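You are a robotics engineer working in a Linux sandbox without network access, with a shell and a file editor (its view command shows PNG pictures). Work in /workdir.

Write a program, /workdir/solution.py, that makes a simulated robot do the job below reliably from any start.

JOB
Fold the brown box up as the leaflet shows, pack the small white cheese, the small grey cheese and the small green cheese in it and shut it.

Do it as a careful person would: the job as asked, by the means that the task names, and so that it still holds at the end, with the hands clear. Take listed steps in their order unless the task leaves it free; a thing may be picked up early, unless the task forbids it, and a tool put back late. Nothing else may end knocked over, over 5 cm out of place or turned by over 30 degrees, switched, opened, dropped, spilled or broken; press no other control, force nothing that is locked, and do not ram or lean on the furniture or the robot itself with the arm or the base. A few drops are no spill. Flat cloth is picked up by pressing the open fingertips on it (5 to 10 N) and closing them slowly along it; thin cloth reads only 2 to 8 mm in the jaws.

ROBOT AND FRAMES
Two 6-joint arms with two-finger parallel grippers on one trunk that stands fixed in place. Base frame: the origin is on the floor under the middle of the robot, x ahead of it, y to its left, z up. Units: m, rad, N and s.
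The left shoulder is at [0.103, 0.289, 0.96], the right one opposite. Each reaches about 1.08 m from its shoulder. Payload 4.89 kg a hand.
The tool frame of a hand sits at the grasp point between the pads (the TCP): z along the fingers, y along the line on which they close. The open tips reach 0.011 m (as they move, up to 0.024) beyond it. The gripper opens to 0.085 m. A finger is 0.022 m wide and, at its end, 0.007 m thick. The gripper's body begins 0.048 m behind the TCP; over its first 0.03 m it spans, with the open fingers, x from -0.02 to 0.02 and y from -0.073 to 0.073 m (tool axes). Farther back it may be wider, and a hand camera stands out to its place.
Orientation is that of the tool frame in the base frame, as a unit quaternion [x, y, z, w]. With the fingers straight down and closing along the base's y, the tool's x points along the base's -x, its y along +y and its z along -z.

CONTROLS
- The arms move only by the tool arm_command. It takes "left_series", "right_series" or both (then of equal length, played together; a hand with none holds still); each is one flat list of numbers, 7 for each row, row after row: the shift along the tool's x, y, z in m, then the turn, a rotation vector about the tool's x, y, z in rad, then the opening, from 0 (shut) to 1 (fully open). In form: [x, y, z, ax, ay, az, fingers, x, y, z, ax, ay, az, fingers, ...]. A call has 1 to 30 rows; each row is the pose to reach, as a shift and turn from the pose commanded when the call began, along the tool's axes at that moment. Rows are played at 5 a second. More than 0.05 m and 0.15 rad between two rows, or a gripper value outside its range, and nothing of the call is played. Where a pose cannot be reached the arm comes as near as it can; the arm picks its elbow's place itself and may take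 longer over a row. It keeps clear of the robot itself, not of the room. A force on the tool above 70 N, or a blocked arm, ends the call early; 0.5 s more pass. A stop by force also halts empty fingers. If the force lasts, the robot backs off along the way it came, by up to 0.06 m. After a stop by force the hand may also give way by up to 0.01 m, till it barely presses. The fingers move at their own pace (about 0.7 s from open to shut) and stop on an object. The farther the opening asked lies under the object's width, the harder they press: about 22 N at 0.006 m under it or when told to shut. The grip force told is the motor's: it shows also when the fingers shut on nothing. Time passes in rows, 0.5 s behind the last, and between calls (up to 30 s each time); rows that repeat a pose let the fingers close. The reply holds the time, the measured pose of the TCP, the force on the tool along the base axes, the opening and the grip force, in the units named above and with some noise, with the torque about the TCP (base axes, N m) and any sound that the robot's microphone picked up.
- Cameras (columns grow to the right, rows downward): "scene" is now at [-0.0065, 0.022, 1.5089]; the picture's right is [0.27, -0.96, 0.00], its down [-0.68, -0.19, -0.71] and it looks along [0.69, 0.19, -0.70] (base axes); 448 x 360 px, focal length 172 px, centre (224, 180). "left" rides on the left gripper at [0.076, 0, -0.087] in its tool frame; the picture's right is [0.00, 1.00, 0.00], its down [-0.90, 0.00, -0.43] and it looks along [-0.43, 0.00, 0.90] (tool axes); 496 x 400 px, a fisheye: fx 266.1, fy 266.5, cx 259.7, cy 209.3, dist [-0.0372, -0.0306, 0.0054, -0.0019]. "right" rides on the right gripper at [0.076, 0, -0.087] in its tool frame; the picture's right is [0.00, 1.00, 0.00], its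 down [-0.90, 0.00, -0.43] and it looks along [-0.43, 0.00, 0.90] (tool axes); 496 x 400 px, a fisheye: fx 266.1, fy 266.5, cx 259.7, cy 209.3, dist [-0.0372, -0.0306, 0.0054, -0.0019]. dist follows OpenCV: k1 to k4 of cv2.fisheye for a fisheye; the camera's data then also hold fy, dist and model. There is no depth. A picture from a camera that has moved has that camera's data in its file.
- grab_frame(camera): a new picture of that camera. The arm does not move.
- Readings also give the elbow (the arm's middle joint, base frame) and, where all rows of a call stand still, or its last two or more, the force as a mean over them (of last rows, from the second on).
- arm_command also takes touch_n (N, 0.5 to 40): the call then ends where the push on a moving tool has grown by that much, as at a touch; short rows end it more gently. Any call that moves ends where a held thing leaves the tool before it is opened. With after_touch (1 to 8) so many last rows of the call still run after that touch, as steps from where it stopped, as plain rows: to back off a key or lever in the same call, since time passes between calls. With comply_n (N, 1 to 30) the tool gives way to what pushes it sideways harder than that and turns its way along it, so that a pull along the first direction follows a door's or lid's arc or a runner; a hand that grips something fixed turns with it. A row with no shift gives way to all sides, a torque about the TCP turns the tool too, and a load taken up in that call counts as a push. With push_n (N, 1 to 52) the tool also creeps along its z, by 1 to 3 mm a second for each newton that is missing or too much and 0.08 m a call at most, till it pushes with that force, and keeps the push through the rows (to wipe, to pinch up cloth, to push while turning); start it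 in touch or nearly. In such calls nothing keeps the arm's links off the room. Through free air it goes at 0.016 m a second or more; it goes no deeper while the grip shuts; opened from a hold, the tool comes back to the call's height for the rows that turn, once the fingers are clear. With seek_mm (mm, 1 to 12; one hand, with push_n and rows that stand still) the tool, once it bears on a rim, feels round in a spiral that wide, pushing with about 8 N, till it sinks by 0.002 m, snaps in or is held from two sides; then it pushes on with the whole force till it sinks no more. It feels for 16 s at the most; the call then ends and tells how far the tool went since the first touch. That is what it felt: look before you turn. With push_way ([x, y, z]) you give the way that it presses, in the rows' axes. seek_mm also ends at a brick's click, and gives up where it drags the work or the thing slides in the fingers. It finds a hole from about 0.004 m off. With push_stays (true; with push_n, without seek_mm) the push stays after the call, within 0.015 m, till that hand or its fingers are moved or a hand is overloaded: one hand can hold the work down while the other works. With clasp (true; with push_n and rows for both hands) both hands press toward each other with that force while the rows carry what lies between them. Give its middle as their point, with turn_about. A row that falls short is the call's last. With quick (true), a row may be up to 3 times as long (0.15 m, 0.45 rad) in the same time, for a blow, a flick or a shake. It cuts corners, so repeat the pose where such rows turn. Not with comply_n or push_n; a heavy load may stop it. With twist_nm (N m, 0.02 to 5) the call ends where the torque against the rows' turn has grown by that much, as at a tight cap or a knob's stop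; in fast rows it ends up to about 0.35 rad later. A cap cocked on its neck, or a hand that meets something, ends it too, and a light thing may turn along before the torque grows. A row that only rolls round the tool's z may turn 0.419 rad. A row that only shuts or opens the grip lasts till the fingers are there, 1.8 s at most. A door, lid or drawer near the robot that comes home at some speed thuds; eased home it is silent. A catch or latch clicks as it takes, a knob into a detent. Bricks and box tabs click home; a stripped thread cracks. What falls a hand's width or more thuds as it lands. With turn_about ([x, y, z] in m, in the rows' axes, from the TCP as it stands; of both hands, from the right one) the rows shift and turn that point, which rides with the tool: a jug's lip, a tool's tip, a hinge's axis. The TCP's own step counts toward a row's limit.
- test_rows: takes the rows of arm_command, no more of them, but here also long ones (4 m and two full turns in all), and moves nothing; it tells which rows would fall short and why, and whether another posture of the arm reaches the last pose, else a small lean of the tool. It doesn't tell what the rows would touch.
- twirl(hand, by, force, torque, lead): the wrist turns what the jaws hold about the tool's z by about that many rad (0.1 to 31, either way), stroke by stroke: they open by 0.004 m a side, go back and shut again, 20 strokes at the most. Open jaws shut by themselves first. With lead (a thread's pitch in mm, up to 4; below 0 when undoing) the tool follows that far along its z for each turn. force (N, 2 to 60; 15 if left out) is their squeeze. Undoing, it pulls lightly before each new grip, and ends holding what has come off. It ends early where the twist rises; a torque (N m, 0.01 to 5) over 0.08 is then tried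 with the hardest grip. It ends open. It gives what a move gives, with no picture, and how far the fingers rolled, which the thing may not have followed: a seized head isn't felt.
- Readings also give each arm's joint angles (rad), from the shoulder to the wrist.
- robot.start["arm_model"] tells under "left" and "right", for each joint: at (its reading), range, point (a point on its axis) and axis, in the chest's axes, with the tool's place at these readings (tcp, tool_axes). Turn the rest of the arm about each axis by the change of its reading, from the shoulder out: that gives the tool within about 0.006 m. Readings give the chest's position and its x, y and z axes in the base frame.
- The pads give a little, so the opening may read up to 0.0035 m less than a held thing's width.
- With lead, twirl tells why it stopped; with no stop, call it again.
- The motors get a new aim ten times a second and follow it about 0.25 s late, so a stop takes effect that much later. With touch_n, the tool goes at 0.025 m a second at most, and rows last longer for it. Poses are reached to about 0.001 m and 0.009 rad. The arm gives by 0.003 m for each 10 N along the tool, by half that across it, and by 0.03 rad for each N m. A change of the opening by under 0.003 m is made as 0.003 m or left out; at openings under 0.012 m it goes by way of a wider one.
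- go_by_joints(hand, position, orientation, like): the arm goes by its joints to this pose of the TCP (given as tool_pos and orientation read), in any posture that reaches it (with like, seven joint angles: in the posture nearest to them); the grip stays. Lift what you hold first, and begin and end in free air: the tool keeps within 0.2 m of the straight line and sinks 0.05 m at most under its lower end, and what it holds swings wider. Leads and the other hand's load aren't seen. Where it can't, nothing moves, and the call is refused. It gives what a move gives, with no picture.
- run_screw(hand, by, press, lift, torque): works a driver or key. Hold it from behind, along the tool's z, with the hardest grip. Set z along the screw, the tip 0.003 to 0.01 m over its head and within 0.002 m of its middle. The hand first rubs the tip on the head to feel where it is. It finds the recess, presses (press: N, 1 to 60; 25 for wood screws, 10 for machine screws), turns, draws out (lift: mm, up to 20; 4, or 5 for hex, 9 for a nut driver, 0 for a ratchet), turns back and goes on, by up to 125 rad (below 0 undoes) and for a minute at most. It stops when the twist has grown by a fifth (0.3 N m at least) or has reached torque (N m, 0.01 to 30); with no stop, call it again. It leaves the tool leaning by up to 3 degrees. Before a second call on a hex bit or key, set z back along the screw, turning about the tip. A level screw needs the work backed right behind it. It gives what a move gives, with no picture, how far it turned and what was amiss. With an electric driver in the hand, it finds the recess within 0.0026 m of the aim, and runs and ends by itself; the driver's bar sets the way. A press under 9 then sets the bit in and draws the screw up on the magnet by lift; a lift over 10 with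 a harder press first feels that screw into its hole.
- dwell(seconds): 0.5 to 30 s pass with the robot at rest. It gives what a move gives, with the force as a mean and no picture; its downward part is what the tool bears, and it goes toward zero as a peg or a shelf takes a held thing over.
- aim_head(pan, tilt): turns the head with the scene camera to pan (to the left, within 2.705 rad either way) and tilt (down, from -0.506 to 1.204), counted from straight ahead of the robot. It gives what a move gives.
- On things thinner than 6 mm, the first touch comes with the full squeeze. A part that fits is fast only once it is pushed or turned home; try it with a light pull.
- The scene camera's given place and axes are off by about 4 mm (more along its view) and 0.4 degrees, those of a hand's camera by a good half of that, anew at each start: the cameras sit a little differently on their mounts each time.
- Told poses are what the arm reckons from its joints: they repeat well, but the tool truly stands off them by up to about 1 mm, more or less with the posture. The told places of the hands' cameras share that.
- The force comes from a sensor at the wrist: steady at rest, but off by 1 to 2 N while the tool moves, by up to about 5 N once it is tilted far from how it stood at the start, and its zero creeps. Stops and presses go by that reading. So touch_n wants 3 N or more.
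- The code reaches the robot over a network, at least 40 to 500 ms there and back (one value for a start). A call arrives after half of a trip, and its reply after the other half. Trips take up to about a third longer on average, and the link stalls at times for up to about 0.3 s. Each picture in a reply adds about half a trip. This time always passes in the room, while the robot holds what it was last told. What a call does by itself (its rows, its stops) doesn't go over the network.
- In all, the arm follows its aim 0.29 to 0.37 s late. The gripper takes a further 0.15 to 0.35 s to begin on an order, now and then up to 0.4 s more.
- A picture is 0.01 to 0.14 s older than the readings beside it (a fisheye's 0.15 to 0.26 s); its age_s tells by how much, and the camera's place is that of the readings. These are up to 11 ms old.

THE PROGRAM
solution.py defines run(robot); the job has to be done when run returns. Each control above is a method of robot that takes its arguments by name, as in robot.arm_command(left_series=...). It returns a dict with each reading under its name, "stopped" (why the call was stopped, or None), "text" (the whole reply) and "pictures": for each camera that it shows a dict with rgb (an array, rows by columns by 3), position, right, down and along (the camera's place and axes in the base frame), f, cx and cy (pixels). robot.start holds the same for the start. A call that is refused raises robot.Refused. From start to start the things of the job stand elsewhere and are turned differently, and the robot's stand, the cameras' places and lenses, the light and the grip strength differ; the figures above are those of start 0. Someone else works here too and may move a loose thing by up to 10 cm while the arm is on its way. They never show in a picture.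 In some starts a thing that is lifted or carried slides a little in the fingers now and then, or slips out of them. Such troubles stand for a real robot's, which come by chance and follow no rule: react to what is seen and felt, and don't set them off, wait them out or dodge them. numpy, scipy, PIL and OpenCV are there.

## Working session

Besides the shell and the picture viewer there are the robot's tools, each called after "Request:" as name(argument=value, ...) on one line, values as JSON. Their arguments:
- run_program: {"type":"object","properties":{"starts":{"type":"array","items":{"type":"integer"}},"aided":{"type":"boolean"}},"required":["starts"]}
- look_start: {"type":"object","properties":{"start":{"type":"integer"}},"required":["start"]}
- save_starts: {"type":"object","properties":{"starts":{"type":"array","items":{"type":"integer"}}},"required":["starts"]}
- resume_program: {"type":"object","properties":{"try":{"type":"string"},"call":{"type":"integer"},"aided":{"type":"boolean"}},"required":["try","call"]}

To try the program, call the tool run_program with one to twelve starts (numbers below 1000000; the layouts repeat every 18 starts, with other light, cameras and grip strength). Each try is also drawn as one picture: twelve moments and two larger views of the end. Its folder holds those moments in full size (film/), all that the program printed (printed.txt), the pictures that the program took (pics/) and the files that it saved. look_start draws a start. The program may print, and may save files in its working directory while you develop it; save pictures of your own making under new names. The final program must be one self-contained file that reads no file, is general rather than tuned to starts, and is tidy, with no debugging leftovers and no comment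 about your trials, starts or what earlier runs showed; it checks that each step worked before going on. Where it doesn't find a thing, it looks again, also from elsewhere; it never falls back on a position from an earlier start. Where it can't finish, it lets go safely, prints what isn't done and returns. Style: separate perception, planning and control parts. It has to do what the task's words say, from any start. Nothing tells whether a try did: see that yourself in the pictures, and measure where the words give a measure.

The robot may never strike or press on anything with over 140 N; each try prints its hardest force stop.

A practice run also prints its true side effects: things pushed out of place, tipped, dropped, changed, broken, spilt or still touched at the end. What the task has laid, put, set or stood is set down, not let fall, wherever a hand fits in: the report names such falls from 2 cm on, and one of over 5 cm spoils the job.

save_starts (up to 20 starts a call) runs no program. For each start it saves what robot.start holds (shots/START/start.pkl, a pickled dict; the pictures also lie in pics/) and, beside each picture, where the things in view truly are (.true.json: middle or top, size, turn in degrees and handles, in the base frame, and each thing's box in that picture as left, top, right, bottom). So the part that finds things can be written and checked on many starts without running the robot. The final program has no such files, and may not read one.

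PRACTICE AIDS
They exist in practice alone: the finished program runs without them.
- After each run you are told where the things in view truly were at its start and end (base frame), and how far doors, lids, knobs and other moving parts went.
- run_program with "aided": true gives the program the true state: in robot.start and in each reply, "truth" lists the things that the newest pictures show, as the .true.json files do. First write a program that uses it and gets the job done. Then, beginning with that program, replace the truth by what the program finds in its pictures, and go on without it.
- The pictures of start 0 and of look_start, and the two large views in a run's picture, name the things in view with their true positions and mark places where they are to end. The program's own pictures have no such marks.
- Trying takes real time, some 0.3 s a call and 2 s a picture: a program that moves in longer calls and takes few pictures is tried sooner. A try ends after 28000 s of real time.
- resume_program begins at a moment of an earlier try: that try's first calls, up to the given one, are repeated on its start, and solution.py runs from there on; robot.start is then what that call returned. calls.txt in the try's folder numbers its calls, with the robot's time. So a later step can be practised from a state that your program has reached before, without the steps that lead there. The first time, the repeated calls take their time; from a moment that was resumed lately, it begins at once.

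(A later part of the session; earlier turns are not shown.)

Request:
run_program(starts=[4,9,17,5,15,11,14,16,3,26], aided=true)

```text
start 4: the program ran to its end; ended at 581 s after 277 calls; force stops 0; side effects: none; picture: runs/039_start4/film.png
truly, at the start (base frame, m): brown box middle [0.752, -0.058, 0.741], turned -158.0 degrees; small white cheese middle [0.761, 0.202, 0.749], turned -169.0 degrees; brown box inside top [0.753, -0.06, 0.743], turned -158.0 degrees; small grey cheese middle [0.884, 0.177, 0.749], turned 57.0 degrees; small green cheese middle [0.76, 0.314, 0.749], turned -148.0 degrees; brown box right side middle [0.649, -0.101, 0.741], turned to 0.0 degrees (shut 90.0, open 0.0); brown box right back ear middle [0.69, -0.199, 0.741], turned to 0.0 degrees (shut 90.0, open 0.0); brown box right front ear middle [0.608, -0.001, 0.741], turned to -0.0 degrees (shut 90.0, open 0.0); brown box back wall middle [0.793, -0.157, 0.741], turned to -0.0 degrees (shut 90.0, open 0.0); brown box front wall middle [0.711, 0.04, 0.741], turned to -0.0 degrees (shut 90.0, open 0.0); brown box wall top middle [0.701, 0.066, 0.741], turned to -0.0 degrees (shut 90.0, open 0.0); brown box right lid wing middle [0.739, -0.291, 0.741], turned to 0.0 degrees (shut 90.0, open 0.0); brown box inner wall middle [0.69, 0.091, 0.741], turned to 0.0 degrees (shut 90.0, open 0.0); brown box lid middle [0.831, -0.25, 0.741], turned to 0.0 degrees (shut 90.0, open 0.0); brown box left side middle [0.855, -0.016, 0.741], turned to 0.0 degrees (shut 90.0, open 0.0); brown box left back ear middle [0.895, -0.114, 0.741], turned to 0.0 degrees (shut 90.0, open 0.0)
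truly, at the end (base frame, m): brown box middle [0.741, -0.092, 0.741], turned 180.0 degrees; brown box inside top [0.741, -0.094, 0.743], turned 180.0 degrees; brown box wall top middle [0.741, -0.013, 0.791], turned to 88.7 degrees (shut 90.0, open 0.0); brown box lid flap middle [0.741, -0.022, 0.769], turned to 86.4 degrees (shut 90.0, open 0.0); brown box front wall middle [0.741, -0.01, 0.766], turned to 89.4 degrees (shut 90.0, open 0.0); brown box inner wall middle [0.741, -0.017, 0.767], turned to 90.6 degrees (shut 90.0, open 0.0); brown box right front ear middle [0.683, -0.013, 0.766], turned to 89.6 degrees (shut 90.0, open 0.0); brown box lid middle [0.741, -0.099, 0.79], turned to 93.1 degrees (shut 90.0, open 0.0); brown box back wall middle [0.741, -0.175, 0.766], turned to 87.4 degrees (shut 90.0, open 0.0); brown box right lid wing middle [0.658, -0.096, 0.771], turned to 88.3 degrees (shut 90.0, open 0.0); brown box right side middle [0.654, -0.092, 0.766], turned to 89.3 degrees (shut 90.0, open 0.0); brown box left side middle [0.828, -0.092, 0.766], turned to 89.3 degrees (shut 90.0, open 0.0); box leaflet middle [1.088, -0.043, 0.873], turned -84.0 degrees
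truly, parts that move: brown box right side turns from 90 (shut) to 0 (open) degrees: 0 at the start, 0 to 138.6 on the way, 89.3 at the end; brown box right back ear turns from 90 (shut) to 0 (open) degrees: 0 at the start, -8.3 to 161 on the way, 89.4 at the end; brown box right front ear turns from 90 (shut) to 0 (open) degrees: -0 at the start, -8.4 to 146.6 on the way, 89.6 at the end; brown box back wall turns from 90 (shut) to 0 (open) degrees: -0 at the start, -1.3 to 90.6 on the way, 87.4 at the end; brown box front wall turns from 90 (shut) to 0 (open) degrees: -0 at the start, -0.2 to 91 on the way, 89.4 at the end; brown box wall top turns from 90 (shut) to 0 (open) degrees: -0 at the start, -0 to 92.4 on the way, 88.7 at the end; brown box right lid wing turns from 90 (shut) to 0 (open) degrees: 0 at the start, 0 to 153.4 on the way, 88.3 at the end; brown box inner wall turns from 90 (shut) to 0 (open) degrees: 0 at the start, 0 to 129.3 on the way, 90.6 at the end
done Rs=89 Rfe=90 Lfe=90 Rbe=89 fw=89 wt=89 iw=91 bw=87 lid=93 flap=86 Rw=88

start 9: the program ran to its end; ended at 670 s after 288 calls; force stops 0; side effects: none; picture: runs/039_start9/film.png
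truly, at the start (base frame, m): brown box middle [0.774, -0.073, 0.741], turned 166.0 degrees; small white cheese middle [0.976, 0.031, 0.749], turned -178.0 degrees; brown box inside top [0.773, -0.074, 0.743], turned 166.0 degrees; small grey cheese middle [0.963, 0.202, 0.749], turned 137.0 degrees; small green cheese middle [0.746, 0.209, 0.749], turned 149.0 degrees; brown box right lid wing middle [0.626, -0.253, 0.741], turned to 0.0 degrees (shut 90.0, open 0.0); brown box right back ear middle [0.641, -0.149, 0.741], turned to 0.0 degrees (shut 90.0, open 0.0); brown box lid middle [0.724, -0.274, 0.741], turned to 0.0 degrees (shut 90.0, open 0.0); brown box right side middle [0.666, -0.046, 0.741], turned to 0.0 degrees (shut 90.0, open 0.0); brown box back wall middle [0.748, -0.176, 0.741], turned to -0.0 degrees (shut 90.0, open 0.0); brown box lid flap middle [0.701, -0.367, 0.741], turned to 0.0 degrees (shut 90.0, open 0.0); brown box left lid wing middle [0.821, -0.301, 0.741], turned to 0.0 degrees (shut 90.0, open 0.0); brown box right front ear middle [0.692, 0.058, 0.741], turned to -0.0 degrees (shut 90.0, open 0.0); brown box left back ear middle [0.856, -0.202, 0.741], turned to 0.0 degrees (shut 90.0, open 0.0)
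truly, at the end (base frame, m): brown box middle [0.735, -0.097, 0.741], turned -180.0 degrees; brown box inside top [0.735, -0.099, 0.743], turned -180.0 degrees; brown box wall top middle [0.735, -0.019, 0.791], turned to 88.6 degrees (shut 90.0, open 0.0); brown box lid flap middle [0.735, -0.027, 0.769], turned to 86.4 degrees (shut 90.0, open 0.0); brown box front wall middle [0.735, -0.016, 0.766], turned to 89.4 degrees (shut 90.0, open 0.0); brown box inner wall middle [0.735, -0.023, 0.767], turned to 90.7 degrees (shut 90.0, open 0.0); brown box right front ear middle [0.678, -0.019, 0.766], turned to 89.6 degrees (shut 90.0, open 0.0); brown box lid middle [0.735, -0.105, 0.79], turned to 93.1 degrees (shut 90.0, open 0.0); brown box back wall middle [0.735, -0.18, 0.766], turned to 87.4 degrees (shut 90.0, open 0.0); brown box right back ear middle [0.676, -0.176, 0.766], turned to 89.4 degrees (shut 90.0, open 0.0); brown box right lid wing middle [0.653, -0.102, 0.771], turned to 88.2 degrees (shut 90.0, open 0.0); brown box right side middle [0.648, -0.097, 0.766], turned to 89.3 degrees (shut 90.0, open 0.0); brown box left side middle [0.822, -0.097, 0.766], turned to 89.3 degrees (shut 90.0, open 0.0); box leaflet middle [1.102, -0.294, 0.873], turned -71.0 degrees
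truly, parts that move: brown box right lid wing turns from 90 (shut) to 0 (open) degrees: 0 at the start, 0 to 152.4 on the way, 88.2 at the end; brown box right back ear turns from 90 (shut) to 0 (open) degrees: 0 at the start, -7.5 to 159.5 on the way, 89.4 at the end; brown box lid turns from 90 (shut) to 0 (open) degrees: 0 at the start, -0.4 to 93.1 on the way, 93.1 at the end; brown box right side turns from 90 (shut) to 0 (open) degrees: 0 at the start, 0 to 138.2 on the way, 89.3 at the end; brown box back wall turns from 90 (shut) to 0 (open) degrees: -0 at the start, -1.4 to 90.6 on the way, 87.4 at the end; brown box lid flap turns from 90 (shut) to 0 (open) degrees: 0 at the start, 0 to 96.8 on the way, 86.4 at the end; brown box left lid wing turns from 90 (shut) to 0 (open) degrees: 0 at the start, 0 to 151.3 on the way, 87.9 at the end; brown box right front ear turns from 90 (shut) to 0 (open) degrees: -0 at the start, -7.5 to 146.5 on the way, 89.6 at the end
roll_front: the inner wall does not roll over
done Rs=89 Rfe=90 Lfe=90 Rbe=89 fw=89 wt=89 iw=91 bw=87 lid=93 flap=86 Rw=88

start 17: the program ran to its end; ended at 559 s after 299 calls; force stops 0; side effects: none; picture: runs/039_start17/film.png
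truly, at the start (base frame, m): brown box middle [0.743, -0.251, 0.741], turned -158.0 degrees; small white cheese middle [0.713, 0.155, 0.749], turned -177.0 degrees; brown box inside top [0.743, -0.252, 0.743], turned -158.0 degrees; small grey cheese middle [0.759, 0.043, 0.749], turned 146.0 degrees; small green cheese middle [0.614, 0.053, 0.749], turned 106.0 degrees; brown box right back ear middle [0.68, -0.39, 0.741], turned to 0.0 degrees (shut 90.0, open 0.0); brown box right side middle [0.64, -0.292, 0.741], turned to 0.0 degrees (shut 90.0, open 0.0); brown box right lid wing middle [0.729, -0.483, 0.741], turned to 0.0 degrees (shut 90.0, open 0.0); brown box back wall middle [0.783, -0.349, 0.741], turned to -0.0 degrees (shut 90.0, open 0.0); brown box lid middle [0.821, -0.442, 0.741], turned to 0.0 degrees (shut 90.0, open 0.0); brown box right front ear middle [0.599, -0.193, 0.741], turned to -0.0 degrees (shut 90.0, open 0.0); brown box left back ear middle [0.885, -0.307, 0.741], turned to 0.0 degrees (shut 90.0, open 0.0); brown box front wall middle [0.703, -0.152, 0.741], turned to -0.0 degrees (shut 90.0, open 0.0); brown box lid flap middle [0.857, -0.532, 0.741], turned to 0.0 degrees (shut 90.0, open 0.0); brown box left lid wing middle [0.916, -0.407, 0.741], turned to 0.0 degrees (shut 90.0, open 0.0); brown box left side middle [0.846, -0.209, 0.741], turned to 0.0 degrees (shut 90.0, open 0.0)
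truly, at the end (base frame, m): brown box middle [0.735, -0.099, 0.741], turned 180.0 degrees; brown box wall top middle [0.736, -0.02, 0.791], turned to 88.1 degrees (shut 90.0, open 0.0); brown box lid flap middle [0.735, -0.029, 0.771], turned to 87.1 degrees (shut 90.0, open 0.0); brown box front wall middle [0.736, -0.017, 0.766], turned to 89.4 degrees (shut 90.0, open 0.0); brown box inner wall middle [0.735, -0.024, 0.767], turned to 91.1 degrees (shut 90.0, open 0.0); brown box lid middle [0.735, -0.106, 0.791], turned to 92.5 degrees (shut 90.0, open 0.0); brown box back wall middle [0.734, -0.182, 0.766], turned to 87.4 degrees (shut 90.0, open 0.0); brown box right lid wing middle [0.652, -0.102, 0.772], turned to 88.1 degrees (shut 90.0, open 0.0); brown box right side middle [0.648, -0.098, 0.766], turned to 89.3 degrees (shut 90.0, open 0.0); brown box left lid wing middle [0.818, -0.103, 0.772], turned to 87.7 degrees (shut 90.0, open 0.0); brown box left side middle [0.822, -0.099, 0.766], turned to 89.3 degrees (shut 90.0, open 0.0); box leaflet middle [1.135, -0.271, 0.873], turned -88.0 degrees
truly, parts that move: brown box right back ear turns from 90 (shut) to 0 (open) degrees: 0 at the start, -8.2 to 161.5 on the way, 89.4 at the end; brown box right side turns from 90 (shut) to 0 (open) degrees: 0 at the start, 0 to 138.5 on the way, 89.3 at the end; brown box right lid wing turns from 90 (shut) to 0 (open) degrees: 0 at the start, 0 to 153.5 on the way, 88.1 at the end; brown box back wall turns from 90 (shut) to 0 (open) degrees: -0 at the start, -1.5 to 90.6 on the way, 87.4 at the end; brown box lid turns from 90 (shut) to 0 (open) degrees: 0 at the start, -0.5 to 92.5 on the way, 92.5 at the end; brown box right front ear turns from 90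 (shut) to 0 (open) degrees: -0 at the start, -8.2 to 147.2 on the way, 89.6 at the end; brown box left back ear turns from 90 (shut) to 0 (open) degrees: 0 at the start, -6.6 to 163.3 on the way, 89.4 at the end; brown box front wall turns from 90 (shut) to 0 (open) degrees: -0 at the start, -0.1 to 90.6 on the way, 89.4 at the end
roll_front: the inner wall does not roll over
done Rs=89 Rfe=90 Lfe=90 Rbe=89 fw=89 wt=88 iw=91 bw=87 lid=92 flap=87 Rw=88

start 5: the program ran to its end; ended at 569 s after 293 calls; force stops 0; side effects: none; picture: runs/039_start5/film.png
truly, at the start (base frame, m): brown box middle [0.78, -0.139, 0.741], turned -172.0 degrees; small white cheese middle [1.054, 0.163, 0.749], turned 167.0 degrees; brown box inside top [0.781, -0.14, 0.743], turned -172.0 degrees; small grey cheese middle [0.736, 0.109, 0.749], turned -17.0 degrees; small green cheese middle [0.943, 0.004, 0.749], turned 6.0 degrees; brown box right back ear middle [0.686, -0.259, 0.741], turned to 0.0 degrees (shut 90.0, open 0.0); brown box right lid wing middle [0.711, -0.362, 0.741], turned to 0.0 degrees (shut 90.0, open 0.0); brown box back wall middle [0.796, -0.244, 0.741], turned to -0.0 degrees (shut 90.0, open 0.0); brown box right side middle [0.67, -0.155, 0.741], turned to 0.0 degrees (shut 90.0, open 0.0); brown box lid middle [0.81, -0.344, 0.741], turned to 0.0 degrees (shut 90.0, open 0.0); brown box lid flap middle [0.824, -0.439, 0.741], turned to 0.0 degrees (shut 90.0, open 0.0); brown box left lid wing middle [0.911, -0.332, 0.741], turned to 0.0 degrees (shut 90.0, open 0.0); brown box right front ear middle [0.655, -0.049, 0.741], turned to -0.0 degrees (shut 90.0, open 0.0); brown box left back ear middle [0.906, -0.227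, 0.741], turned to 0.0 degrees (shut 90.0, open 0.0); brown box front wall middle [0.765, -0.034, 0.741], turned to -0.0 degrees (shut 90.0, open 0.0); brown box left side middle [0.89, -0.123, 0.741], turned to 0.0 degrees (shut 90.0, open 0.0)
truly, at the end (base frame, m): brown box middle [0.741, -0.097, 0.741], turned 180.0 degrees; brown box wall top middle [0.741, -0.019, 0.791], turned to 88.6 degrees (shut 90.0, open 0.0); brown box lid flap middle [0.741, -0.027, 0.771], turned to 87.0 degrees (shut 90.0, open 0.0); brown box front wall middle [0.741, -0.015, 0.766], turned to 89.4 degrees (shut 90.0, open 0.0); brown box inner wall middle [0.741, -0.022, 0.767], turned to 90.6 degrees (shut 90.0, open 0.0); brown box right front ear middle [0.683, -0.018, 0.766], turned to 89.6 degrees (shut 90.0, open 0.0); brown box lid middle [0.74, -0.104, 0.791], turned to 92.5 degrees (shut 90.0, open 0.0); brown box back wall middle [0.74, -0.18, 0.766], turned to 87.4 degrees (shut 90.0, open 0.0); brown box right back ear middle [0.681, -0.175, 0.766], turned to 89.4 degrees (shut 90.0, open 0.0); brown box right lid wing middle [0.658, -0.101, 0.772], turned to 89.5 degrees (shut 90.0, open 0.0); brown box right side middle [0.654, -0.097, 0.766], turned to 89.3 degrees (shut 90.0, open 0.0); brown box left side middle [0.827, -0.098, 0.766], turned to 89.3 degrees (shut 90.0, open 0.0); box leaflet middle [1.095, -0.356, 0.873], turned -98.0 degrees
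truly, parts that move: brown box right back ear turns from 90 (shut) to 0 (open) degrees: 0 at the start, -10.7 to 162 on the way, 89.4 at the end; brown box right lid wing turns from 90 (shut) to 0 (open) degrees: 0 at the start, 0 to 155.7 on the way, 89.5 at the end; brown box back wall turns from 90 (shut) to 0 (open) degrees: -0 at the start, -1.4 to 90.6 on the way, 87.4 at the end; brown box right side turns from 90 (shut) to 0 (open) degrees: 0 at the start, 0 to 139.7 on the way, 89.3 at the end; brown box lid turns from 90 (shut) to 0 (open) degrees: 0 at the start, -0.4 to 92.5 on the way, 92.5 at the end; brown box lid flap turns from 90 (shut) to 0 (open) degrees: 0 at the start, 0 to 101.5 on the way, 87 at the end; brown box left lid wing turns from 90 (shut) to 0 (open) degrees: 0 at the start, 0 to 151.4 on the way, 87.7 at the end; brown box right front ear turns from 90 (shut) to 0 (open) degrees: -0 at the start, -10.7 to 147.7 on the way, 89.6 at the end
done Rs=89 Rfe=90 Lfe=90 Rbe=89 fw=89 wt=89 iw=91 bw=87 lid=92 flap=87 Rw=90

start 15: the program ran to its end; ended at 600 s after 295 calls; force stops 0; side effects: none; picture: runs/039_start15/film.png
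truly, at the start (base frame, m): brown box middle [0.804, -0.12, 0.741], turned -177.0 degrees; small white cheese middle [0.674, 0.124, 0.749], turned 28.0 degrees; brown box inside top [0.804, -0.122, 0.743], turned -177.0 degrees; small grey cheese middle [0.87, 0.156, 0.749], turned -146.0 degrees; small green cheese middle [0.993, 0.048, 0.749], turned 13.0 degrees; brown box right side middle [0.693, -0.126, 0.741], turned to 0.0 degrees (shut 90.0, open 0.0); brown box right back ear middle [0.698, -0.232, 0.741], turned to 0.0 degrees (shut 90.0, open 0.0); brown box right front ear middle [0.688, -0.019, 0.741], turned to -0.0 degrees (shut 90.0, open 0.0); brown box right lid wing middle [0.714, -0.336, 0.741], turned to 0.0 degrees (shut 90.0, open 0.0); brown box back wall middle [0.809, -0.227, 0.741], turned to -0.0 degrees (shut 90.0, open 0.0); brown box front wall middle [0.799, -0.014, 0.741], turned to -0.0 degrees (shut 90.0, open 0.0); brown box lid middle [0.814, -0.327, 0.741], turned to 0.0 degrees (shut 90.0, open 0.0); brown box wall top middle [0.797, 0.014, 0.741], turned to -0.0 degrees (shut 90.0, open 0.0); brown box inner wall middle [0.796, 0.041, 0.741], turned to 0.0 degrees (shut 90.0, open 0.0)
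truly, at the end (base frame, m): brown box middle [0.734, -0.099, 0.741], turned 179.0 degrees; brown box inside top [0.734, -0.101, 0.743], turned 179.0 degrees; brown box wall top middle [0.735, -0.02, 0.791], turned to 87.3 degrees (shut 90.0, open 0.0); brown box front wall middle [0.735, -0.017, 0.766], turned to 89.4 degrees (shut 90.0, open 0.0); brown box inner wall middle [0.735, -0.024, 0.767], turned to 92.0 degrees (shut 90.0, open 0.0); brown box lid flap middle [0.735, -0.029, 0.767], turned to 85.8 degrees (shut 90.0, open 0.0); brown box lid middle [0.734, -0.106, 0.789], turned to 93.7 degrees (shut 90.0, open 0.0); brown box back wall middle [0.733, -0.182, 0.766], turned to 87.5 degrees (shut 90.0, open 0.0); brown box right lid wing middle [0.651, -0.102, 0.77], turned to 87.9 degrees (shut 90.0, open 0.0); brown box right side middle [0.647, -0.098, 0.766], turned to 89.8 degrees (shut 90.0, open 0.0); brown box left side middle [0.82, -0.1, 0.766], turned to 90.2 degrees (shut 90.0, open 0.0); box leaflet middle [1.038, -0.352, 0.873], turned -96.0 degrees
truly, parts that move: brown box right side turns from 90 (shut) to 0 (open) degrees: 0 at the start, 0 to 138.2 on the way, 89.8 at the end; brown box right back ear turns from 90 (shut) to 0 (open) degrees: 0 at the start, -7.5 to 161.6 on the way, 89.4 at the end; brown box right front ear turns from 90 (shut) to 0 (open) degrees: -0 at the start, -7.5 to 148.8 on the way, 89.6 at the end; brown box right lid wing turns from 90 (shut) to 0 (open) degrees: 0 at the start, 0 to 150.9 on the way, 87.9 at the end; brown box back wall turns from 90 (shut) to 0 (open) degrees: -0 at the start, -1.3 to 90.6 on the way, 87.5 at the end; brown box front wall turns from 90 (shut) to 0 (open) degrees: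 -0 at the start, -0.2 to 91.4 on the way, 89.4 at the end; brown box lid turns from 90 (shut) to 0 (open) degrees: 0 at the start, -0.5 to 93.7 on the way, 93.7 at the end; brown box wall top turns from 90 (shut) to 0 (open) degrees: -0 at the start, -0 to 92.1 on the way, 87.3 at the end
roll_front: the inner wall does not roll over
done Rs=90 Rfe=90 Lfe=90 Rbe=89 fw=89 wt=87 iw=92 bw=88 lid=94 flap=86 Rw=88

start 11: the program ran to its end; ended at 584 s after 320 calls; force stops 0; side effects: none; picture: runs/039_start11/film.png
truly, at the start (base frame, m): brown box middle [0.754, -0.111, 0.741], turned 156.0 degrees; small white cheese middle [0.822, 0.148, 0.749], turned -12.0 degrees; brown box inside top [0.754, -0.112, 0.743], turned 156.0 degrees; small grey cheese middle [0.969, -0.112, 0.749], turned 138.0 degrees; small green cheese middle [1.026, -0.016, 0.749], turned -131.0 degrees; brown box right lid wing middle [0.577, -0.262, 0.741], turned to 0.0 degrees (shut 90.0, open 0.0); brown box right back ear middle [0.61, -0.162, 0.741], turned to 0.0 degrees (shut 90.0, open 0.0); brown box lid middle [0.67, -0.3, 0.741], turned to -0.0 degrees (shut 90.0, open 0.0); brown box back wall middle [0.711, -0.208, 0.741], turned to -0.0 degrees (shut 90.0, open 0.0); brown box right front ear middle [0.697, 0.032, 0.741], turned to -0.0 degrees (shut 90.0, open 0.0); brown box right side middle [0.653, -0.066, 0.741], turned to 0.0 degrees (shut 90.0, open 0.0); brown box lid flap middle [0.631, -0.388, 0.741], turned to 0.0 degrees (shut 90.0, open 0.0); brown box left lid wing middle [0.761, -0.344, 0.741], turned to 0.0 degrees (shut 90.0, open 0.0); brown box left back ear middle [0.813, -0.253, 0.741], turned to 0.0 degrees (shut 90.0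, open 0.0); brown box inner wall middle [0.82, 0.037, 0.741], turned to 0.0 degrees (shut 90.0, open 0.0); brown box wall top middle [0.809, 0.012, 0.741], turned to -0.0 degrees (shut 90.0, open 0.0)
truly, at the end (base frame, m): brown box middle [0.736, -0.095, 0.741], turned 180.0 degrees; brown box wall top middle [0.736, -0.017, 0.791], turned to 88.1 degrees (shut 90.0, open 0.0); brown box lid flap middle [0.736, -0.025, 0.774], turned to 88.0 degrees (shut 90.0, open 0.0); brown box front wall middle [0.737, -0.014, 0.766], turned to 89.4 degrees (shut 90.0, open 0.0); brown box inner wall middle [0.736, -0.021, 0.767], turned to 91.1 degrees (shut 90.0, open 0.0); brown box right front ear middle [0.679, -0.017, 0.766], turned to 89.6 degrees (shut 90.0, open 0.0); brown box lid middle [0.736, -0.103, 0.792], turned to 91.4 degrees (shut 90.0, open 0.0); brown box back wall middle [0.735, -0.178, 0.766], turned to 87.3 degrees (shut 90.0, open 0.0); brown box right lid wing middle [0.653, -0.098, 0.773], turned to 87.7 degrees (shut 90.0, open 0.0); brown box right side middle [0.649, -0.095, 0.766], turned to 89.2 degrees (shut 90.0, open 0.0); brown box left side middle [0.823, -0.096, 0.766], turned to 89.2 degrees (shut 90.0, open 0.0); box leaflet middle [1.087, -0.402, 0.873], turned -88.0 degrees
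truly, parts that move: brown box right lid wing turns from 90 (shut) to 0 (open) degrees: 0 at the start, 0 to 151.2 on the way, 87.7 at the end; brown box right back ear turns from 90 (shut) to 0 (open) degrees: 0 at the start, -9.1 to 160.6 on the way, 89.4 at the end; brown box lid turns from 90 (shut) to 0 (open) degrees: -0 at the start, -0.5 to 91.4 on the way, 91.4 at the end; brown box back wall turns from 90 (shut) to 0 (open) degrees: -0 at the start, -1.5 to 90.6 on the way, 87.3 at the end; brown box right front ear turns from 90 (shut) to 0 (open) degrees: -0 at the start, -9.2 to 146.2 on the way, 89.6 at the end; brown box right side turns from 90 (shut) to 0 (open) degrees: 0 at the start, 0 to 139 on the way, 89.2 at the end; brown box lid flap turns from 90 (shut) to 0 (open) degrees: 0 at the start, 0 to 103.8 on the way, 88 at the end; brown box left lid wing turns from 90 (shut) to 0 (open) degrees: 0 at the start, 0 to 150 on the way, 87.7 at the end
roll_front: the inner wall does not roll over
done Rs=89 Rfe=90 Lfe=90 Rbe=89 fw=89 wt=88 iw=91 bw=87 lid=91 flap=88 Rw=88

start 14: the program ran to its end; ended at 570 s after 280 calls; force stops 1, the hardest at 70 N; side effects: none; picture: runs/039_start14/film.png
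truly, at the start (base frame, m): brown box middle [0.775, -0.041, 0.741], turned -177.0 degrees; small white cheese middle [0.955, 0.268, 0.749], turned -139.0 degrees; brown box inside top [0.775, -0.043, 0.743], turned -177.0 degrees; small grey cheese middle [0.643, 0.237, 0.749], turned -159.0 degrees; small green cheese middle [0.941, 0.164, 0.749], turned 173.0 degrees; brown box right lid wing middle [0.684, -0.256, 0.741], turned to 0.0 degrees (shut 90.0, open 0.0); brown box lid middle [0.784, -0.248, 0.741], turned to 0.0 degrees (shut 90.0, open 0.0); brown box right back ear middle [0.669, -0.152, 0.741], turned to 0.0 degrees (shut 90.0, open 0.0); brown box back wall middle [0.78, -0.147, 0.741], turned to -0.0 degrees (shut 90.0, open 0.0); brown box lid flap middle [0.789, -0.344, 0.741], turned to 0.0 degrees (shut 90.0, open 0.0); brown box left lid wing middle [0.885, -0.247, 0.741], turned to 0.0 degrees (shut 90.0, open 0.0); brown box right side middle [0.664, -0.046, 0.741], turned to 0.0 degrees (shut 90.0, open 0.0); brown box left back ear middle [0.891, -0.142, 0.741], turned to 0.0 degrees (shut 90.0, open 0.0); brown box left side middle [0.886, -0.036, 0.741], turned to 0.0 degrees (shut 90.0, open 0.0); brown box right front ear middle [0.659, 0.061, 0.741], turned to -0.0 degrees (shut 90.0, open 0.0); brown box front wall middle [0.77, 0.065, 0.741], turned to -0.0 degrees (shut 90.0, open 0.0)
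truly, at the end (base frame, m): brown box middle [0.736, -0.095, 0.741], turned 180.0 degrees; brown box wall top middle [0.736, -0.016, 0.791], turned to 87.9 degrees (shut 90.0, open 0.0); brown box lid flap middle [0.736, -0.024, 0.77], turned to 86.8 degrees (shut 90.0, open 0.0); brown box front wall middle [0.736, -0.013, 0.766], turned to 89.4 degrees (shut 90.0, open 0.0); brown box inner wall middle [0.736, -0.02, 0.767], turned to 91.4 degrees (shut 90.0, open 0.0); brown box right front ear middle [0.678, -0.016, 0.766], turned to 89.6 degrees (shut 90.0, open 0.0); brown box lid middle [0.736, -0.102, 0.79], turned to 92.7 degrees (shut 90.0, open 0.0); brown box back wall middle [0.736, -0.177, 0.766], turned to 87.4 degrees (shut 90.0, open 0.0); brown box right lid wing middle [0.653, -0.098, 0.771], turned to 87.7 degrees (shut 90.0, open 0.0); brown box right side middle [0.649, -0.094, 0.766], turned to 89.2 degrees (shut 90.0, open 0.0); brown box left lid wing middle [0.819, -0.099, 0.771], turned to 87.7 degrees (shut 90.0, open 0.0); brown box left side middle [0.823, -0.095, 0.766], turned to 89.2 degrees (shut 90.0, open 0.0); box leaflet middle [1.086, -0.142, 0.873], turned -88.0 degrees
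truly, parts that move: brown box right lid wing turns from 90 (shut) to 0 (open) degrees: 0 at the start, 0 to 150.7 on the way, 87.7 at the end; brown box lid turns from 90 (shut) to 0 (open) degrees: 0 at the start, -0.4 to 92.7 on the way, 92.7 at the end; brown box right back ear turns from 90 (shut) to 0 (open) degrees: 0 at the start, -7.4 to 161.5 on the way, 89.4 at the end; brown box back wall turns from 90 (shut) to 0 (open) degrees: -0 at the start, -1.2 to 90.6 on the way, 87.4 at the end; brown box lid flap turns from 90 (shut) to 0 (open) degrees: 0 at the start, -0.1 to 99.3 on the way, 86.8 at the end; brown box left lid wing turns from 90 (shut) to 0 (open) degrees: 0 at the start, 0 to 150.9 on the way, 87.7 at the end; brown box right side turns from 90 (shut) to 0 (open) degrees: 0 at the start, 0 to 138.1 on the way, 89.2 at the end; brown box left back ear turns from 90 (shut) to 0 (open) degrees: 0 at the start, -5.3 to 163.7 on the way, 89.4 at the end
<lambda>: stopped in row 3 (right hand): the force on the tool passed its limit at 70 N (the readings are from after the stop); the commanded pose is now the measured one
done Rs=89 Rfe=90 Lfe=90 Rbe=89 fw=89 wt=88 iw=91 bw=87 lid=93 flap=87 Rw=88

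start 16: the program ran to its end; ended at 529 s after 296 calls; force stops 0; side effects: none; picture: runs/039_start16/film.png
truly, at the start (base frame, m): brown box middle [0.827, -0.189, 0.741], turned -175.0 degrees; small white cheese middle [0.76, 0.154, 0.749], turned 67.0 degrees; brown box inside top [0.827, -0.191, 0.743], turned -175.0 degrees; small grey cheese middle [0.872, 0.131, 0.749], turned -105.0 degrees; small green cheese middle [0.991, 0.129, 0.749], turned -90.0 degrees; brown box right back ear middle [0.726, -0.304, 0.741], turned to 0.0 degrees (shut 90.0, open 0.0); brown box right lid wing middle [0.745, -0.408, 0.741], turned to 0.0 degrees (shut 90.0, open 0.0); brown box right side middle [0.716, -0.199, 0.741], turned to 0.0 degrees (shut 90.0, open 0.0); brown box back wall middle [0.836, -0.295, 0.741], turned to -0.0 degrees (shut 90.0, open 0.0); brown box lid middle [0.845, -0.396, 0.741], turned to 0.0 degrees (shut 90.0, open 0.0); brown box lid flap middle [0.853, -0.492, 0.741], turned to 0.0 degrees (shut 90.0, open 0.0); brown box right front ear middle [0.707, -0.092, 0.741], turned to -0.0 degrees (shut 90.0, open 0.0); brown box left lid wing middle [0.946, -0.39, 0.741], turned to 0.0 degrees (shut 90.0, open 0.0); brown box left back ear middle [0.947, -0.285, 0.741], turned to 0.0 degrees (shut 90.0, open 0.0); brown box front wall middle [0.818, -0.083, 0.741], turned to -0.0 degrees (shut 90.0, open 0.0); brown box inner wall middle [0.813, -0.028, 0.741], turned to 0.0 degrees (shut 90.0, open 0.0)
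truly, at the end (base frame, m): brown box middle [0.735, -0.097, 0.741], turned 179.0 degrees; brown box inside top [0.735, -0.099, 0.743], turned 179.0 degrees; brown box wall top middle [0.736, -0.019, 0.791], turned to 87.5 degrees (shut 90.0, open 0.0); brown box lid flap middle [0.736, -0.027, 0.77], turned to 86.5 degrees (shut 90.0, open 0.0); brown box front wall middle [0.736, -0.016, 0.766], turned to 89.4 degrees (shut 90.0, open 0.0); brown box inner wall middle [0.736, -0.023, 0.767], turned to 91.9 degrees (shut 90.0, open 0.0); brown box right front ear middle [0.678, -0.018, 0.766], turned to 89.6 degrees (shut 90.0, open 0.0); brown box lid middle [0.735, -0.105, 0.79], turned to 92.9 degrees (shut 90.0, open 0.0); brown box back wall middle [0.734, -0.18, 0.766], turned to 87.4 degrees (shut 90.0, open 0.0); brown box right lid wing middle [0.652, -0.1, 0.771], turned to 88.0 degrees (shut 90.0, open 0.0); brown box right side middle [0.648, -0.096, 0.766], turned to 89.3 degrees (shut 90.0, open 0.0); brown box left side middle [0.821, -0.099, 0.766], turned to 89.3 degrees (shut 90.0, open 0.0); box leaflet middle [1.123, -0.293, 0.873], turned -99.0 degrees
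truly, parts that move: brown box right back ear turns from 90 (shut) to 0 (open) degrees: 0 at the start, -6.5 to 160.2 on the way, 89.4 at the end; brown box right lid wing turns from 90 (shut) to 0 (open) degrees: 0 at the start, 0 to 153.3 on the way, 88 at the end; brown box right side turns from 90 (shut) to 0 (open) degrees: 0 at the start, 0 to 137.7 on the way, 89.3 at the end; brown box back wall turns from 90 (shut) to 0 (open) degrees: -0 at the start, -1.3 to 90.6 on the way, 87.4 at the end; brown box lid turns from 90 (shut) to 0 (open) degrees: 0 at the start, -0.4 to 92.9 on the way, 92.9 at the end; brown box lid flap turns from 90 (shut) to 0 (open) degrees: 0 at the start, -0.1 to 97.6 on the way, 86.5 at the end; brown box right front ear turns from 90 (shut) to 0 (open) degrees: -0 at the start, -6.5 to 145.6 on the way, 89.6 at the end; brown box left lid wing turns from 90 (shut) to 0 (open) degrees: 0 at the start, 0 to 152.6 on the way, 87.8 at the end
roll_front: the inner wall does not roll over
done Rs=89 Rfe=90 Lfe=90 Rbe=89 fw=89 wt=88 iw=92 bw=87 lid=93 flap=86 Rw=88

start 3: the program ran to its end; ended at 546 s after 298 calls; force stops 0; side effects: none; picture: runs/039_start3/film.png
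truly, at the start (base frame, m): brown box middle [0.73, 0.013, 0.741], turned -164.0 degrees; small white cheese middle [0.652, 0.215, 0.749], turned 48.0 degrees; brown box inside top [0.73, 0.011, 0.743], turned -164.0 degrees; small grey cheese middle [0.952, 0.074, 0.749], turned 24.0 degrees; small green cheese middle [0.915, 0.205, 0.749], turned -173.0 degrees; brown box right back ear middle [0.653, -0.12, 0.741], turned to 0.0 degrees (shut 90.0, open 0.0); brown box right side middle [0.623, -0.018, 0.741], turned to 0.0 degrees (shut 90.0, open 0.0); brown box right lid wing middle [0.692, -0.217, 0.741], turned to 0.0 degrees (shut 90.0, open 0.0); brown box right front ear middle [0.593, 0.085, 0.741], turned to -0.0 degrees (shut 90.0, open 0.0); brown box back wall middle [0.76, -0.089, 0.741], turned to -0.0 degrees (shut 90.0, open 0.0); brown box inner wall middle [0.685, 0.168, 0.741], turned to 0.0 degrees (shut 90.0, open 0.0); brown box lid middle [0.788, -0.186, 0.741], turned to 0.0 degrees (shut 90.0, open 0.0); brown box wall top middle [0.692, 0.142, 0.741], turned to -0.0 degrees (shut 90.0, open 0.0); brown box front wall middle [0.7, 0.115, 0.741], turned to -0.0 degrees (shut 90.0, open 0.0); brown box left front ear middle [0.806, 0.147, 0.741], turned to -0.0 degrees (shut 90.0, open 0.0); brown box lid flap middle [0.815, -0.279, 0.741], turned to 0.0 degrees (shut 90.0, open 0.0)
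truly, at the end (base frame, m): brown box middle [0.737, -0.1, 0.741], turned 180.0 degrees; brown box inside top [0.737, -0.102, 0.743], turned 180.0 degrees; brown box wall top middle [0.737, -0.021, 0.791], turned to 87.4 degrees (shut 90.0, open 0.0); brown box front wall middle [0.737, -0.018, 0.766], turned to 89.4 degrees (shut 90.0, open 0.0); brown box inner wall middle [0.737, -0.025, 0.767], turned to 92.1 degrees (shut 90.0, open 0.0); brown box lid flap middle [0.737, -0.03, 0.766], turned to 85.1 degrees (shut 90.0, open 0.0); brown box right front ear middle [0.68, -0.021, 0.766], turned to 89.6 degrees (shut 90.0, open 0.0); brown box lid middle [0.737, -0.107, 0.788], turned to 94.2 degrees (shut 90.0, open 0.0); brown box back wall middle [0.737, -0.183, 0.766], turned to 87.5 degrees (shut 90.0, open 0.0); brown box right back ear middle [0.678, -0.178, 0.766], turned to 89.5 degrees (shut 90.0, open 0.0); brown box right lid wing middle [0.655, -0.104, 0.769], turned to 87.8 degrees (shut 90.0, open 0.0); brown box right side middle [0.651, -0.1, 0.766], turned to 89.5 degrees (shut 90.0, open 0.0); brown box left side middle [0.824, -0.1, 0.766], turned to 89.5 degrees (shut 90.0, open 0.0)
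truly, parts that move: brown box right back ear turns from 90 (shut) to 0 (open) degrees: 0 at the start, -8 to 161 on the way, 89.5 at the end; brown box right side turns from 90 (shut) to 0 (open) degrees: 0 at the start, 0 to 138.4 on the way, 89.5 at the end; brown box right lid wing turns from 90 (shut) to 0 (open) degrees: 0 at the start, 0 to 150.6 on the way, 87.8 at the end; brown box right front ear turns from 90 (shut) to 0 (open) degrees: -0 at the start, -8 to 146 on the way, 89.6 at the end; brown box back wall turns from 90 (shut) to 0 (open) degrees: -0 at the start, -1.2 to 90.6 on the way, 87.5 at the end; brown box inner wall turns from 90 (shut) to 0 (open) degrees: 0 at the start, 0 to 128.2 on the way, 92.1 at the end; brown box lid turns from 90 (shut) to 0 (open) degrees: 0 at the start, -0.4 to 94.2 on the way, 94.2 at the end; brown box wall top turns from 90 (shut) to 0 (open) degrees: -0 at the start, -0 to 92.3 on the way, 87.4 at the end
roll_front: the inner wall does not roll over
done Rs=90 Rfe=90 Lfe=90 Rbe=90 fw=89 wt=87 iw=92 bw=88 lid=94 flap=85 Rw=88

start 26: the program ran to its end; ended at 271 s after 177 calls; force stops 0; side effects: none; picture: runs/039_start26/film.png
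truly, at the start (base frame, m): brown box middle [0.849, -0.238, 0.741], turned 13.0 degrees; small white cheese middle [0.877, 0.202, 0.749], turned -86.0 degrees; brown box inside top [0.849, -0.236, 0.743], turned 13.0 degrees; small grey cheese middle [0.998, 0.025, 0.749], turned 175.0 degrees; small green cheese middle [0.991, 0.115, 0.749], turned -33.0 degrees; brown box left back ear middle [0.717, -0.161, 0.741], turned to 0.0 degrees (shut 90.0, open 0.0); brown box left side middle [0.741, -0.263, 0.741], turned to 0.0 degrees (shut 90.0, open 0.0); brown box left lid wing middle [0.702, -0.056, 0.741], turned to 0.0 degrees (shut 90.0, open 0.0); brown box lid flap middle [0.779, 0.058, 0.741], turned to 0.0 degrees (shut 90.0, open 0.0); brown box left front ear middle [0.766, -0.368, 0.741], turned to -0.0 degrees (shut 90.0, open 0.0); brown box lid middle [0.801, -0.036, 0.741], turned to 0.0 degrees (shut 90.0, open 0.0); brown box back wall middle [0.825, -0.134, 0.741], turned to -0.0 degrees (shut 90.0, open 0.0)
truly, at the end (base frame, m): brown box middle [0.849, -0.238, 0.741], turned 13.0 degrees; small white cheese middle [0.905, -0.5, 0.749], turned -128.0 degrees; small green cheese middle [0.883, 0.18, 0.749], turned -31.0 degrees; brown box lid flap middle [0.779, 0.058, 0.741], turned to 0.0 degrees (shut 90.0, open 0.0); brown box right lid wing middle [0.899, -0.01, 0.741], turned to 0.0 degrees (shut 90.0, open 0.0); brown box lid middle [0.801, -0.036, 0.741], turned to 0.0 degrees (shut 90.0, open 0.0); brown box left lid wing middle [0.702, -0.056, 0.741], turned to 0.0 degrees (shut 90.0, open 0.0); brown box right back ear middle [0.933, -0.109, 0.741], turned to 0.0 degrees (shut 90.0, open 0.0); brown box back wall middle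 [0.825, -0.134, 0.741], turned to -0.0 degrees (shut 90.0, open 0.0); brown box right side middle [0.957, -0.212, 0.741], turned to 0.0 degrees (shut 90.0, open 0.0)
truly, parts that move: brown box left back ear turns from 90 (shut) to 0 (open) degrees: 0 at the start, 0 to 0 on the way, 0 at the end; brown box left side turns from 90 (shut) to 0 (open) degrees: 0 at the start, 0 to 0 on the way, 0 at the end; brown box left lid wing turns from 90 (shut) to 0 (open) degrees: 0 at the start, 0 to 0 on the way, 0 at the end; brown box lid flap turns from 90 (shut) to 0 (open) degrees: 0 at the start, 0 to 0 on the way, 0 at the end; brown box left front ear turns from 90 (shut) to 0 (open) degrees: -0 at the start, -0 to -0 on the way, -0 at the end; brown box lid turns from 90 (shut) to 0 (open) degrees: 0 at the start, 0 to 0 on the way, 0 at the end; brown box back wall turns from 90 (shut) to 0 (open) degrees: -0 at the start, -0 to -0 on the way, -0 at the end; brown box front wall turns from 90 (shut) to 0 (open) degrees: -0 at the start, -0 to -0 on the way, -0 at the end
lay_out: the cheeses cannot be moved out of the way
FAILED at 1 lay the blank out
```

```bash
cd /workdir; grep -E '^==|FIT|CHEESE|!!|>>|carry_cheese:.*touch' runs/039_start26/log.txt | cut -c1-170 | head -70
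```

```text
== 0 find the box and the cheeses (after call 0, real 0)
  FIT True before B(0.4 2.5) -1.0 after B(1.0 -0.8) -0.2 {'left': '(-0.8 3.4 -2.2 0.2 0.6 -0.2)', 'right': '(2.3 -1.5 1.5 -0.5 1.2 3.6)'}
  CHEESE white (0.876 0.203) true [0.877, 0.202, 0.749] err (-1.3 1.0)
  CHEESE grey (1.001 0.026) true [0.998, 0.025, 0.749] err (2.9 0.9)
  CHEESE green (0.993 0.115) true [0.991, 0.115, 0.749] err (1.9 -0.2)
== 1 lay the blank out (after call 15, real 46)
  CHEESE white (0.876 0.203) true [0.877, 0.202, 0.749] err (-1.5 0.6)
#27 48.2 carry_cheese:1027 touch_n=3 |R(4.0 -269.7 9.6) F(-0 0 0) g51/10.3 |  B(1.1 -0.9) -0.2
  CHEESE grey (0.999 0.026) true [0.998, 0.025, 0.749] err (1.0 1.3)
#40 71.0 carry_cheese:1027 touch_n=3 |L(-130.9 396.6 7.6) F(-0 -1 2) g52/2.2 |  B(1.1 -0.9) 0.1
  CHEESE grey (0.884 0.180) true [0.885, 0.18, 0.749] err (-0.9 0.1)
#54 97.2 carry_cheese:1027 touch_n=3 |R(107.2 -276.7 11.6) F(-1 0 1) g51/10.6 |  B(1.1 -0.9) -0.2
  CHEESE green (0.992 0.116) true [0.991, 0.115, 0.749] err (1.5 0.6)
#67 118.9 carry_cheese:1027 touch_n=3 |L(-130.2 395.6 7.2) F(0 -1 1) g52/3.6 |  B(1.1 -0.9) 0.1
  CHEESE green (0.883 0.180) true [0.884, 0.179, 0.749] err (-0.7 0.8)
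#80 141.8 carry_cheese:1027 touch_n=3 |R(-128.4 400.8 6.8) F(-1 -0 2) g52/2.6 |  B(1.3 -0.7) -0.2
  CHEESE green (0.882 0.182) true [0.882, 0.182, 0.749] err (-0.1 0.5)
#93 158.6 carry_cheese:1027 touch_n=3 |R(-130.6 399.0 9.0) F(-0 -1 1) g52/2.2 |  B(1.3 -0.7) -0.2
  CHEESE green (0.883 0.181) true [0.884, 0.18, 0.749] err (-0.6 0.9)
#107 176.8 carry_cheese:1027 touch_n=3 |R(-130.9 399.0 9.6) F(-1 -1 3) g51/10.7 |  B(1.3 -0.7) -0.2
  CHEESE green (0.884 0.181) true [0.884, 0.18, 0.749] err (-0.3 0.9)
#121 196.1 carry_cheese:1027 touch_n=3 |R(-130.7 399.2 9.4) F(-1 -1 2) g51/11.4 |  B(1.3 -0.7) -0.2
  CHEESE green (0.884 0.181) true [0.884, 0.18, 0.749] err (-0.5 0.8)
#135 214.9 carry_cheese:1027 touch_n=3 |R(-130.6 399.6 8.9) F(-1 -0 2) g52/11.0 |  B(1.3 -0.7) -0.2
  CHEESE green (0.883 0.181) true [0.883, 0.18, 0.749] err (0.2 1.0)
#148 232.2 carry_cheese:1027 touch_n=3 |R(-131.0 399.1 9.1) F(-1 -0 3) g52/1.9 |  B(1.3 -0.7) -0.2
  CHEESE green (0.884 0.181) true [0.884, 0.18, 0.749] err (-0.2 0.9)
#161 249.3 carry_cheese:1027 touch_n=3 |R(-131.1 399.4 8.5) F(-1 -0 3) g52/2.1 |  B(1.3 -0.7) -0.2
  CHEESE green (0.884 0.181) true [0.884, 0.18, 0.749] err (-0.5 0.9)
#174 266.6 carry_cheese:1027 touch_n=3 |R(-130.5 399.7 8.6) F(-1 -0 1) g52/2.6 |  B(1.3 -0.7) -0.2
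!! lay_out: the cheeses cannot be moved out of the way
!! FAILED at 1 lay the blank out
```

```bash
cd /workdir && grep -B12 -A12 'passed its limit' runs/039_start14/log.txt | sed -E 's/[RL][fb]e=[0-9]+ //g' | cut -c1-180 | head -36
```

```text
#158 332.7 raise_panel:842 seconds=4 | Rs=89 Ls=89 iw=88 Rw=2 Lw=87 B(0.0 -1.8) 0.1
#159 334.8 raise_panel:843 |R(128.2 205.5 89.9) F(0 0 0) g0/25.0 | Rs=89 Ls=89 iw=88 Rw=2 Lw=87 B(0.0 -1.8) 0.1
#160 336.0 raise_lid_edge:940 |L(-36.7 193.9 69.2) F(-1 1 3) g0/22.6 | Rs=89 Ls=89 wt=91 iw=88 Rw=2 Lw=87 B(1.5 -3.8) 0.1
#161 340.7 locate_box:1121 |L(19.4 -120.6 214.5) F(0 1 0) g85/0.0 |R(18.7 199.8 213.7) F(0 1 0) g85/0.0 | Rs=89 fw=89 wt=91 iw=88 Rw=2 Lw=87 B(1.5 -3.8) 0.1
  FIT False before B(1.5 -3.8) 0.1 after B(1.1 0.9) -0.6 
  SEEN {'near wing': 15} true Rs=89 fw=89 wt=91 iw=88 Rw=2 Lw=87
#164 345.1 raise_lid_edge:937 |L(-38.9 60.0 130.0) F(-0 1 4) g0/26.0 |R(163.4 205.6 118.9) F(-0 -0 1) g0/24.0 | Rs=89 Ls=89 fw=89 wt=91 iw=88 Rw=2 B(1.2 0.9) -0.6
#165 347.2 hold_down:785 |L(-38.1 195.2 12.0) F(-1 2 3) g0/25.8 | Rs=89 Ls=89 iw=88 Rw=2 Lw=87 B(1.1 0.9) -0.6
#166 348.5 hold_down:787 touch_n=4 |L(-38.0 195.5 9.3) F(-1 2 5) g0/26.3 | Rs=89 Ls=89 iw=88 Rw=2 Lw=87 B(0.6 0.9) -0.6
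#167 350.6 hold_down:789 push_n=40 |L(-37.8 195.2 8.6) F(-2 7 38) g0/23.1 | Rs=89 Ls=89 iw=88 Rw=2 Lw=87 B(0.6 0.9) -0.6
#168 352.3 raise_panel:838 |R(141.2 205.2 2.4) F(0 0 1) g0/24.0 | Rs=89 Ls=89 iw=88 Rw=2 Lw=87 B(0.6 0.9) -0.6
#169 353.4 raise_panel:840 |R(136.2 205.6 -0.0) F(1 0 3) g0/24.1 | Rs=89 Ls=89 iw=88 Lw=87 B(0.6 0.9) -0.6
    >> stopped in row 3 (right hand): the force on the tool passed its limit at 70 N (the readings are from after the stop); the commanded pose is now the measured one
!! <lambda>: stopped in row 3 (right hand): the force on the tool passed its limit at 70 N (the readings are from after the stop); the commanded pose is now the measured one
#170 354.9 withdraw:775 |L(-27.9 149.2 101.8) F(-1 1 3) g0/26.0 | Rs=89 Ls=89 wt=91 iw=88 Lw=87 B(0.6 0.9) -0.6
#171 356.4 withdraw:775 |R(134.7 205.7 109.3) F(0 -0 0) g0/23.9 | Rs=89 Ls=89 wt=91 iw=88 Lw=87 B(0.6 0.9) -0.6
#172 361.8 locate_box:1121 |L(19.9 -119.4 216.1) F(-1 0 1) g85/0.0 |R(20.5 199.8 214.8) F(0 1 1) g85/0.0 | Rs=89 fw=89 wt=91 iw=88 Lw=87 B(0.8 0.9) -0.6
  FIT False before B(0.8 0.9) -0.6 after B(1.1 -0.9) -0.4 
  SEEN {'near wing': 10} true Rs=89 fw=89 wt=91 iw=88 Lw=87
#175 366.5 raise_lid_edge:937 |L(-38.0 60.3 130.8) F(-0 1 3) g0/26.5 |R(165.1 204.6 120.9) F(-0 0 1) g0/26.9 | Rs=89 Ls=89 fw=89 wt=91 iw=88 B(1.1 -1.0) -0.4
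#176 368.6 hold_down:785 |L(-37.7 195.4 12.7) F(-1 1 4) g0/26.3 | Rs=89 Ls=89 iw=88 Lw=87 B(0.9 -0.9) -0.4
#177 369.9 hold_down:787 touch_n=4 |L(-38.1 195.2 9.3) F(-0 1 5) g0/26.5 | Rs=89 Ls=89 iw=88 Lw=87 B(0.9 -0.7) -0.4
#178 372.0 hold_down:789 push_n=40 |L(-37.8 194.9 8.6) F(-2 7 38) g0/23.4 | Rs=89 Ls=89 iw=88 Lw=87 B(0.9 -0.7) -0.4
#179 374.6 feel_hinge:811 |R(142.7 204.9 9.2) F(-0 0 1) g0/26.7 | Rs=89 Ls=89 iw=88 Lw=87 B(0.9 -0.7) -0.4
#180 376.1 feel_hinge:813 touch_n=3 |R(141.2 205.1 -0.1) F(2 1 2) g0/26.8 | Rs=89 Ls=89 iw=88 Lw=87 B(0.9 -0.7) -0.4
#181 377.2 feel_hinge:815 |R(139.9 204.6 -0.0) F(1 0 2) g0/26.7 | Rs=89 Ls=89 iw=88 Lw=87 B(0.9 -0.7) -0.4
```

```bash
cd /workdir && for s in 9 17 15 4 5; do r=runs/039_start$s; echo $r; awk '/^== 4/,/^== 5/' $r/log.txt | grep -E 'roll_front:9(0[7-9]|1[0-9])|!!|>> st' | sed -E 's/[RL]fe=[0-9]+ //g; s/ B\(.*//; s/ roll_front//' | cut -c1-110 | head -14; done; grep -n 'def roll_front' solution.py
```

```text
runs/039_start9
    >> stopped in row 4 (left hand): the held thing left the tool; the commanded pose is now the measured one
    >> stopped in row 1 (left hand): the held thing left the tool; the commanded pose is now the measured one
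    >> stopped in row 1 (left hand): the held thing left the tool; the commanded pose is now the measured one
!!: the inner wall does not roll over
#137 313.1:908 |R(2.3 41.0 73.6) F(1 -0 0) g0/19.7 | Rs=88 Ls=88 fw=90 wt=53 iw=122
#146 332.0:910 |L(39.4 -78.6 111.2) F(0 1 0) g30/0.0 | Rs=90 Ls=90 fw=89 wt=92 iw=88
runs/039_start17
    >> stopped in row 4 (left hand): the held thing left the tool; the commanded pose is now the measured one
    >> stopped in row 1 (left hand): the held thing left the tool; the commanded pose is now the measured one
!!: the inner wall does not roll over
#149 274.5:908 |R(2.4 40.5 73.4) F(-1 -3 0) g0/22.5 | Rs=87 Ls=87 fw=90 wt=48 iw=123
#158 289.8:910 |L(38.7 -78.3 111.8) F(2 -1 0) g30/0.0 | Rs=90 Ls=90 fw=89 wt=91 iw=88
runs/039_start15
!!: the inner wall does not roll over
#146 294.0:908 |R(2.7 40.2 73.9) F(-0 -2 0) g0/23.4 | Rs=87 Ls=87 fw=90 wt=47 iw=123
#154 310.1:910 |L(39.3 -78.5 112.8) F(-0 1 -1) g30/0.1 | Rs=90 Ls=90 fw=89 wt=91 iw=88
runs/039_start4
#116 240.2:908 |R(2.5 41.3 72.8) F(-0 -0 -1) g0/34.0 | Rs=87 Ls=87 fw=90 wt=51 iw=123
#125 257.2:910 |L(39.5 -77.3 112.4) F(-0 -0 -0) g30/0.2 | Rs=90 Ls=90 fw=89 wt=91 iw=88
runs/039_start5
#143 269.2:908 |R(3.5 41.2 72.5) F(1 -0 -1) g0/32.0 | Rs=88 Ls=88 fw=90 wt=55 iw=122
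#153 287.9:910 |L(38.5 -77.6 113.2) F(1 -0 -1) g30/0.0 | Rs=90 Ls=90 fw=89 wt=91 iw=88
886:def roll_front(arms, box, angles):
```

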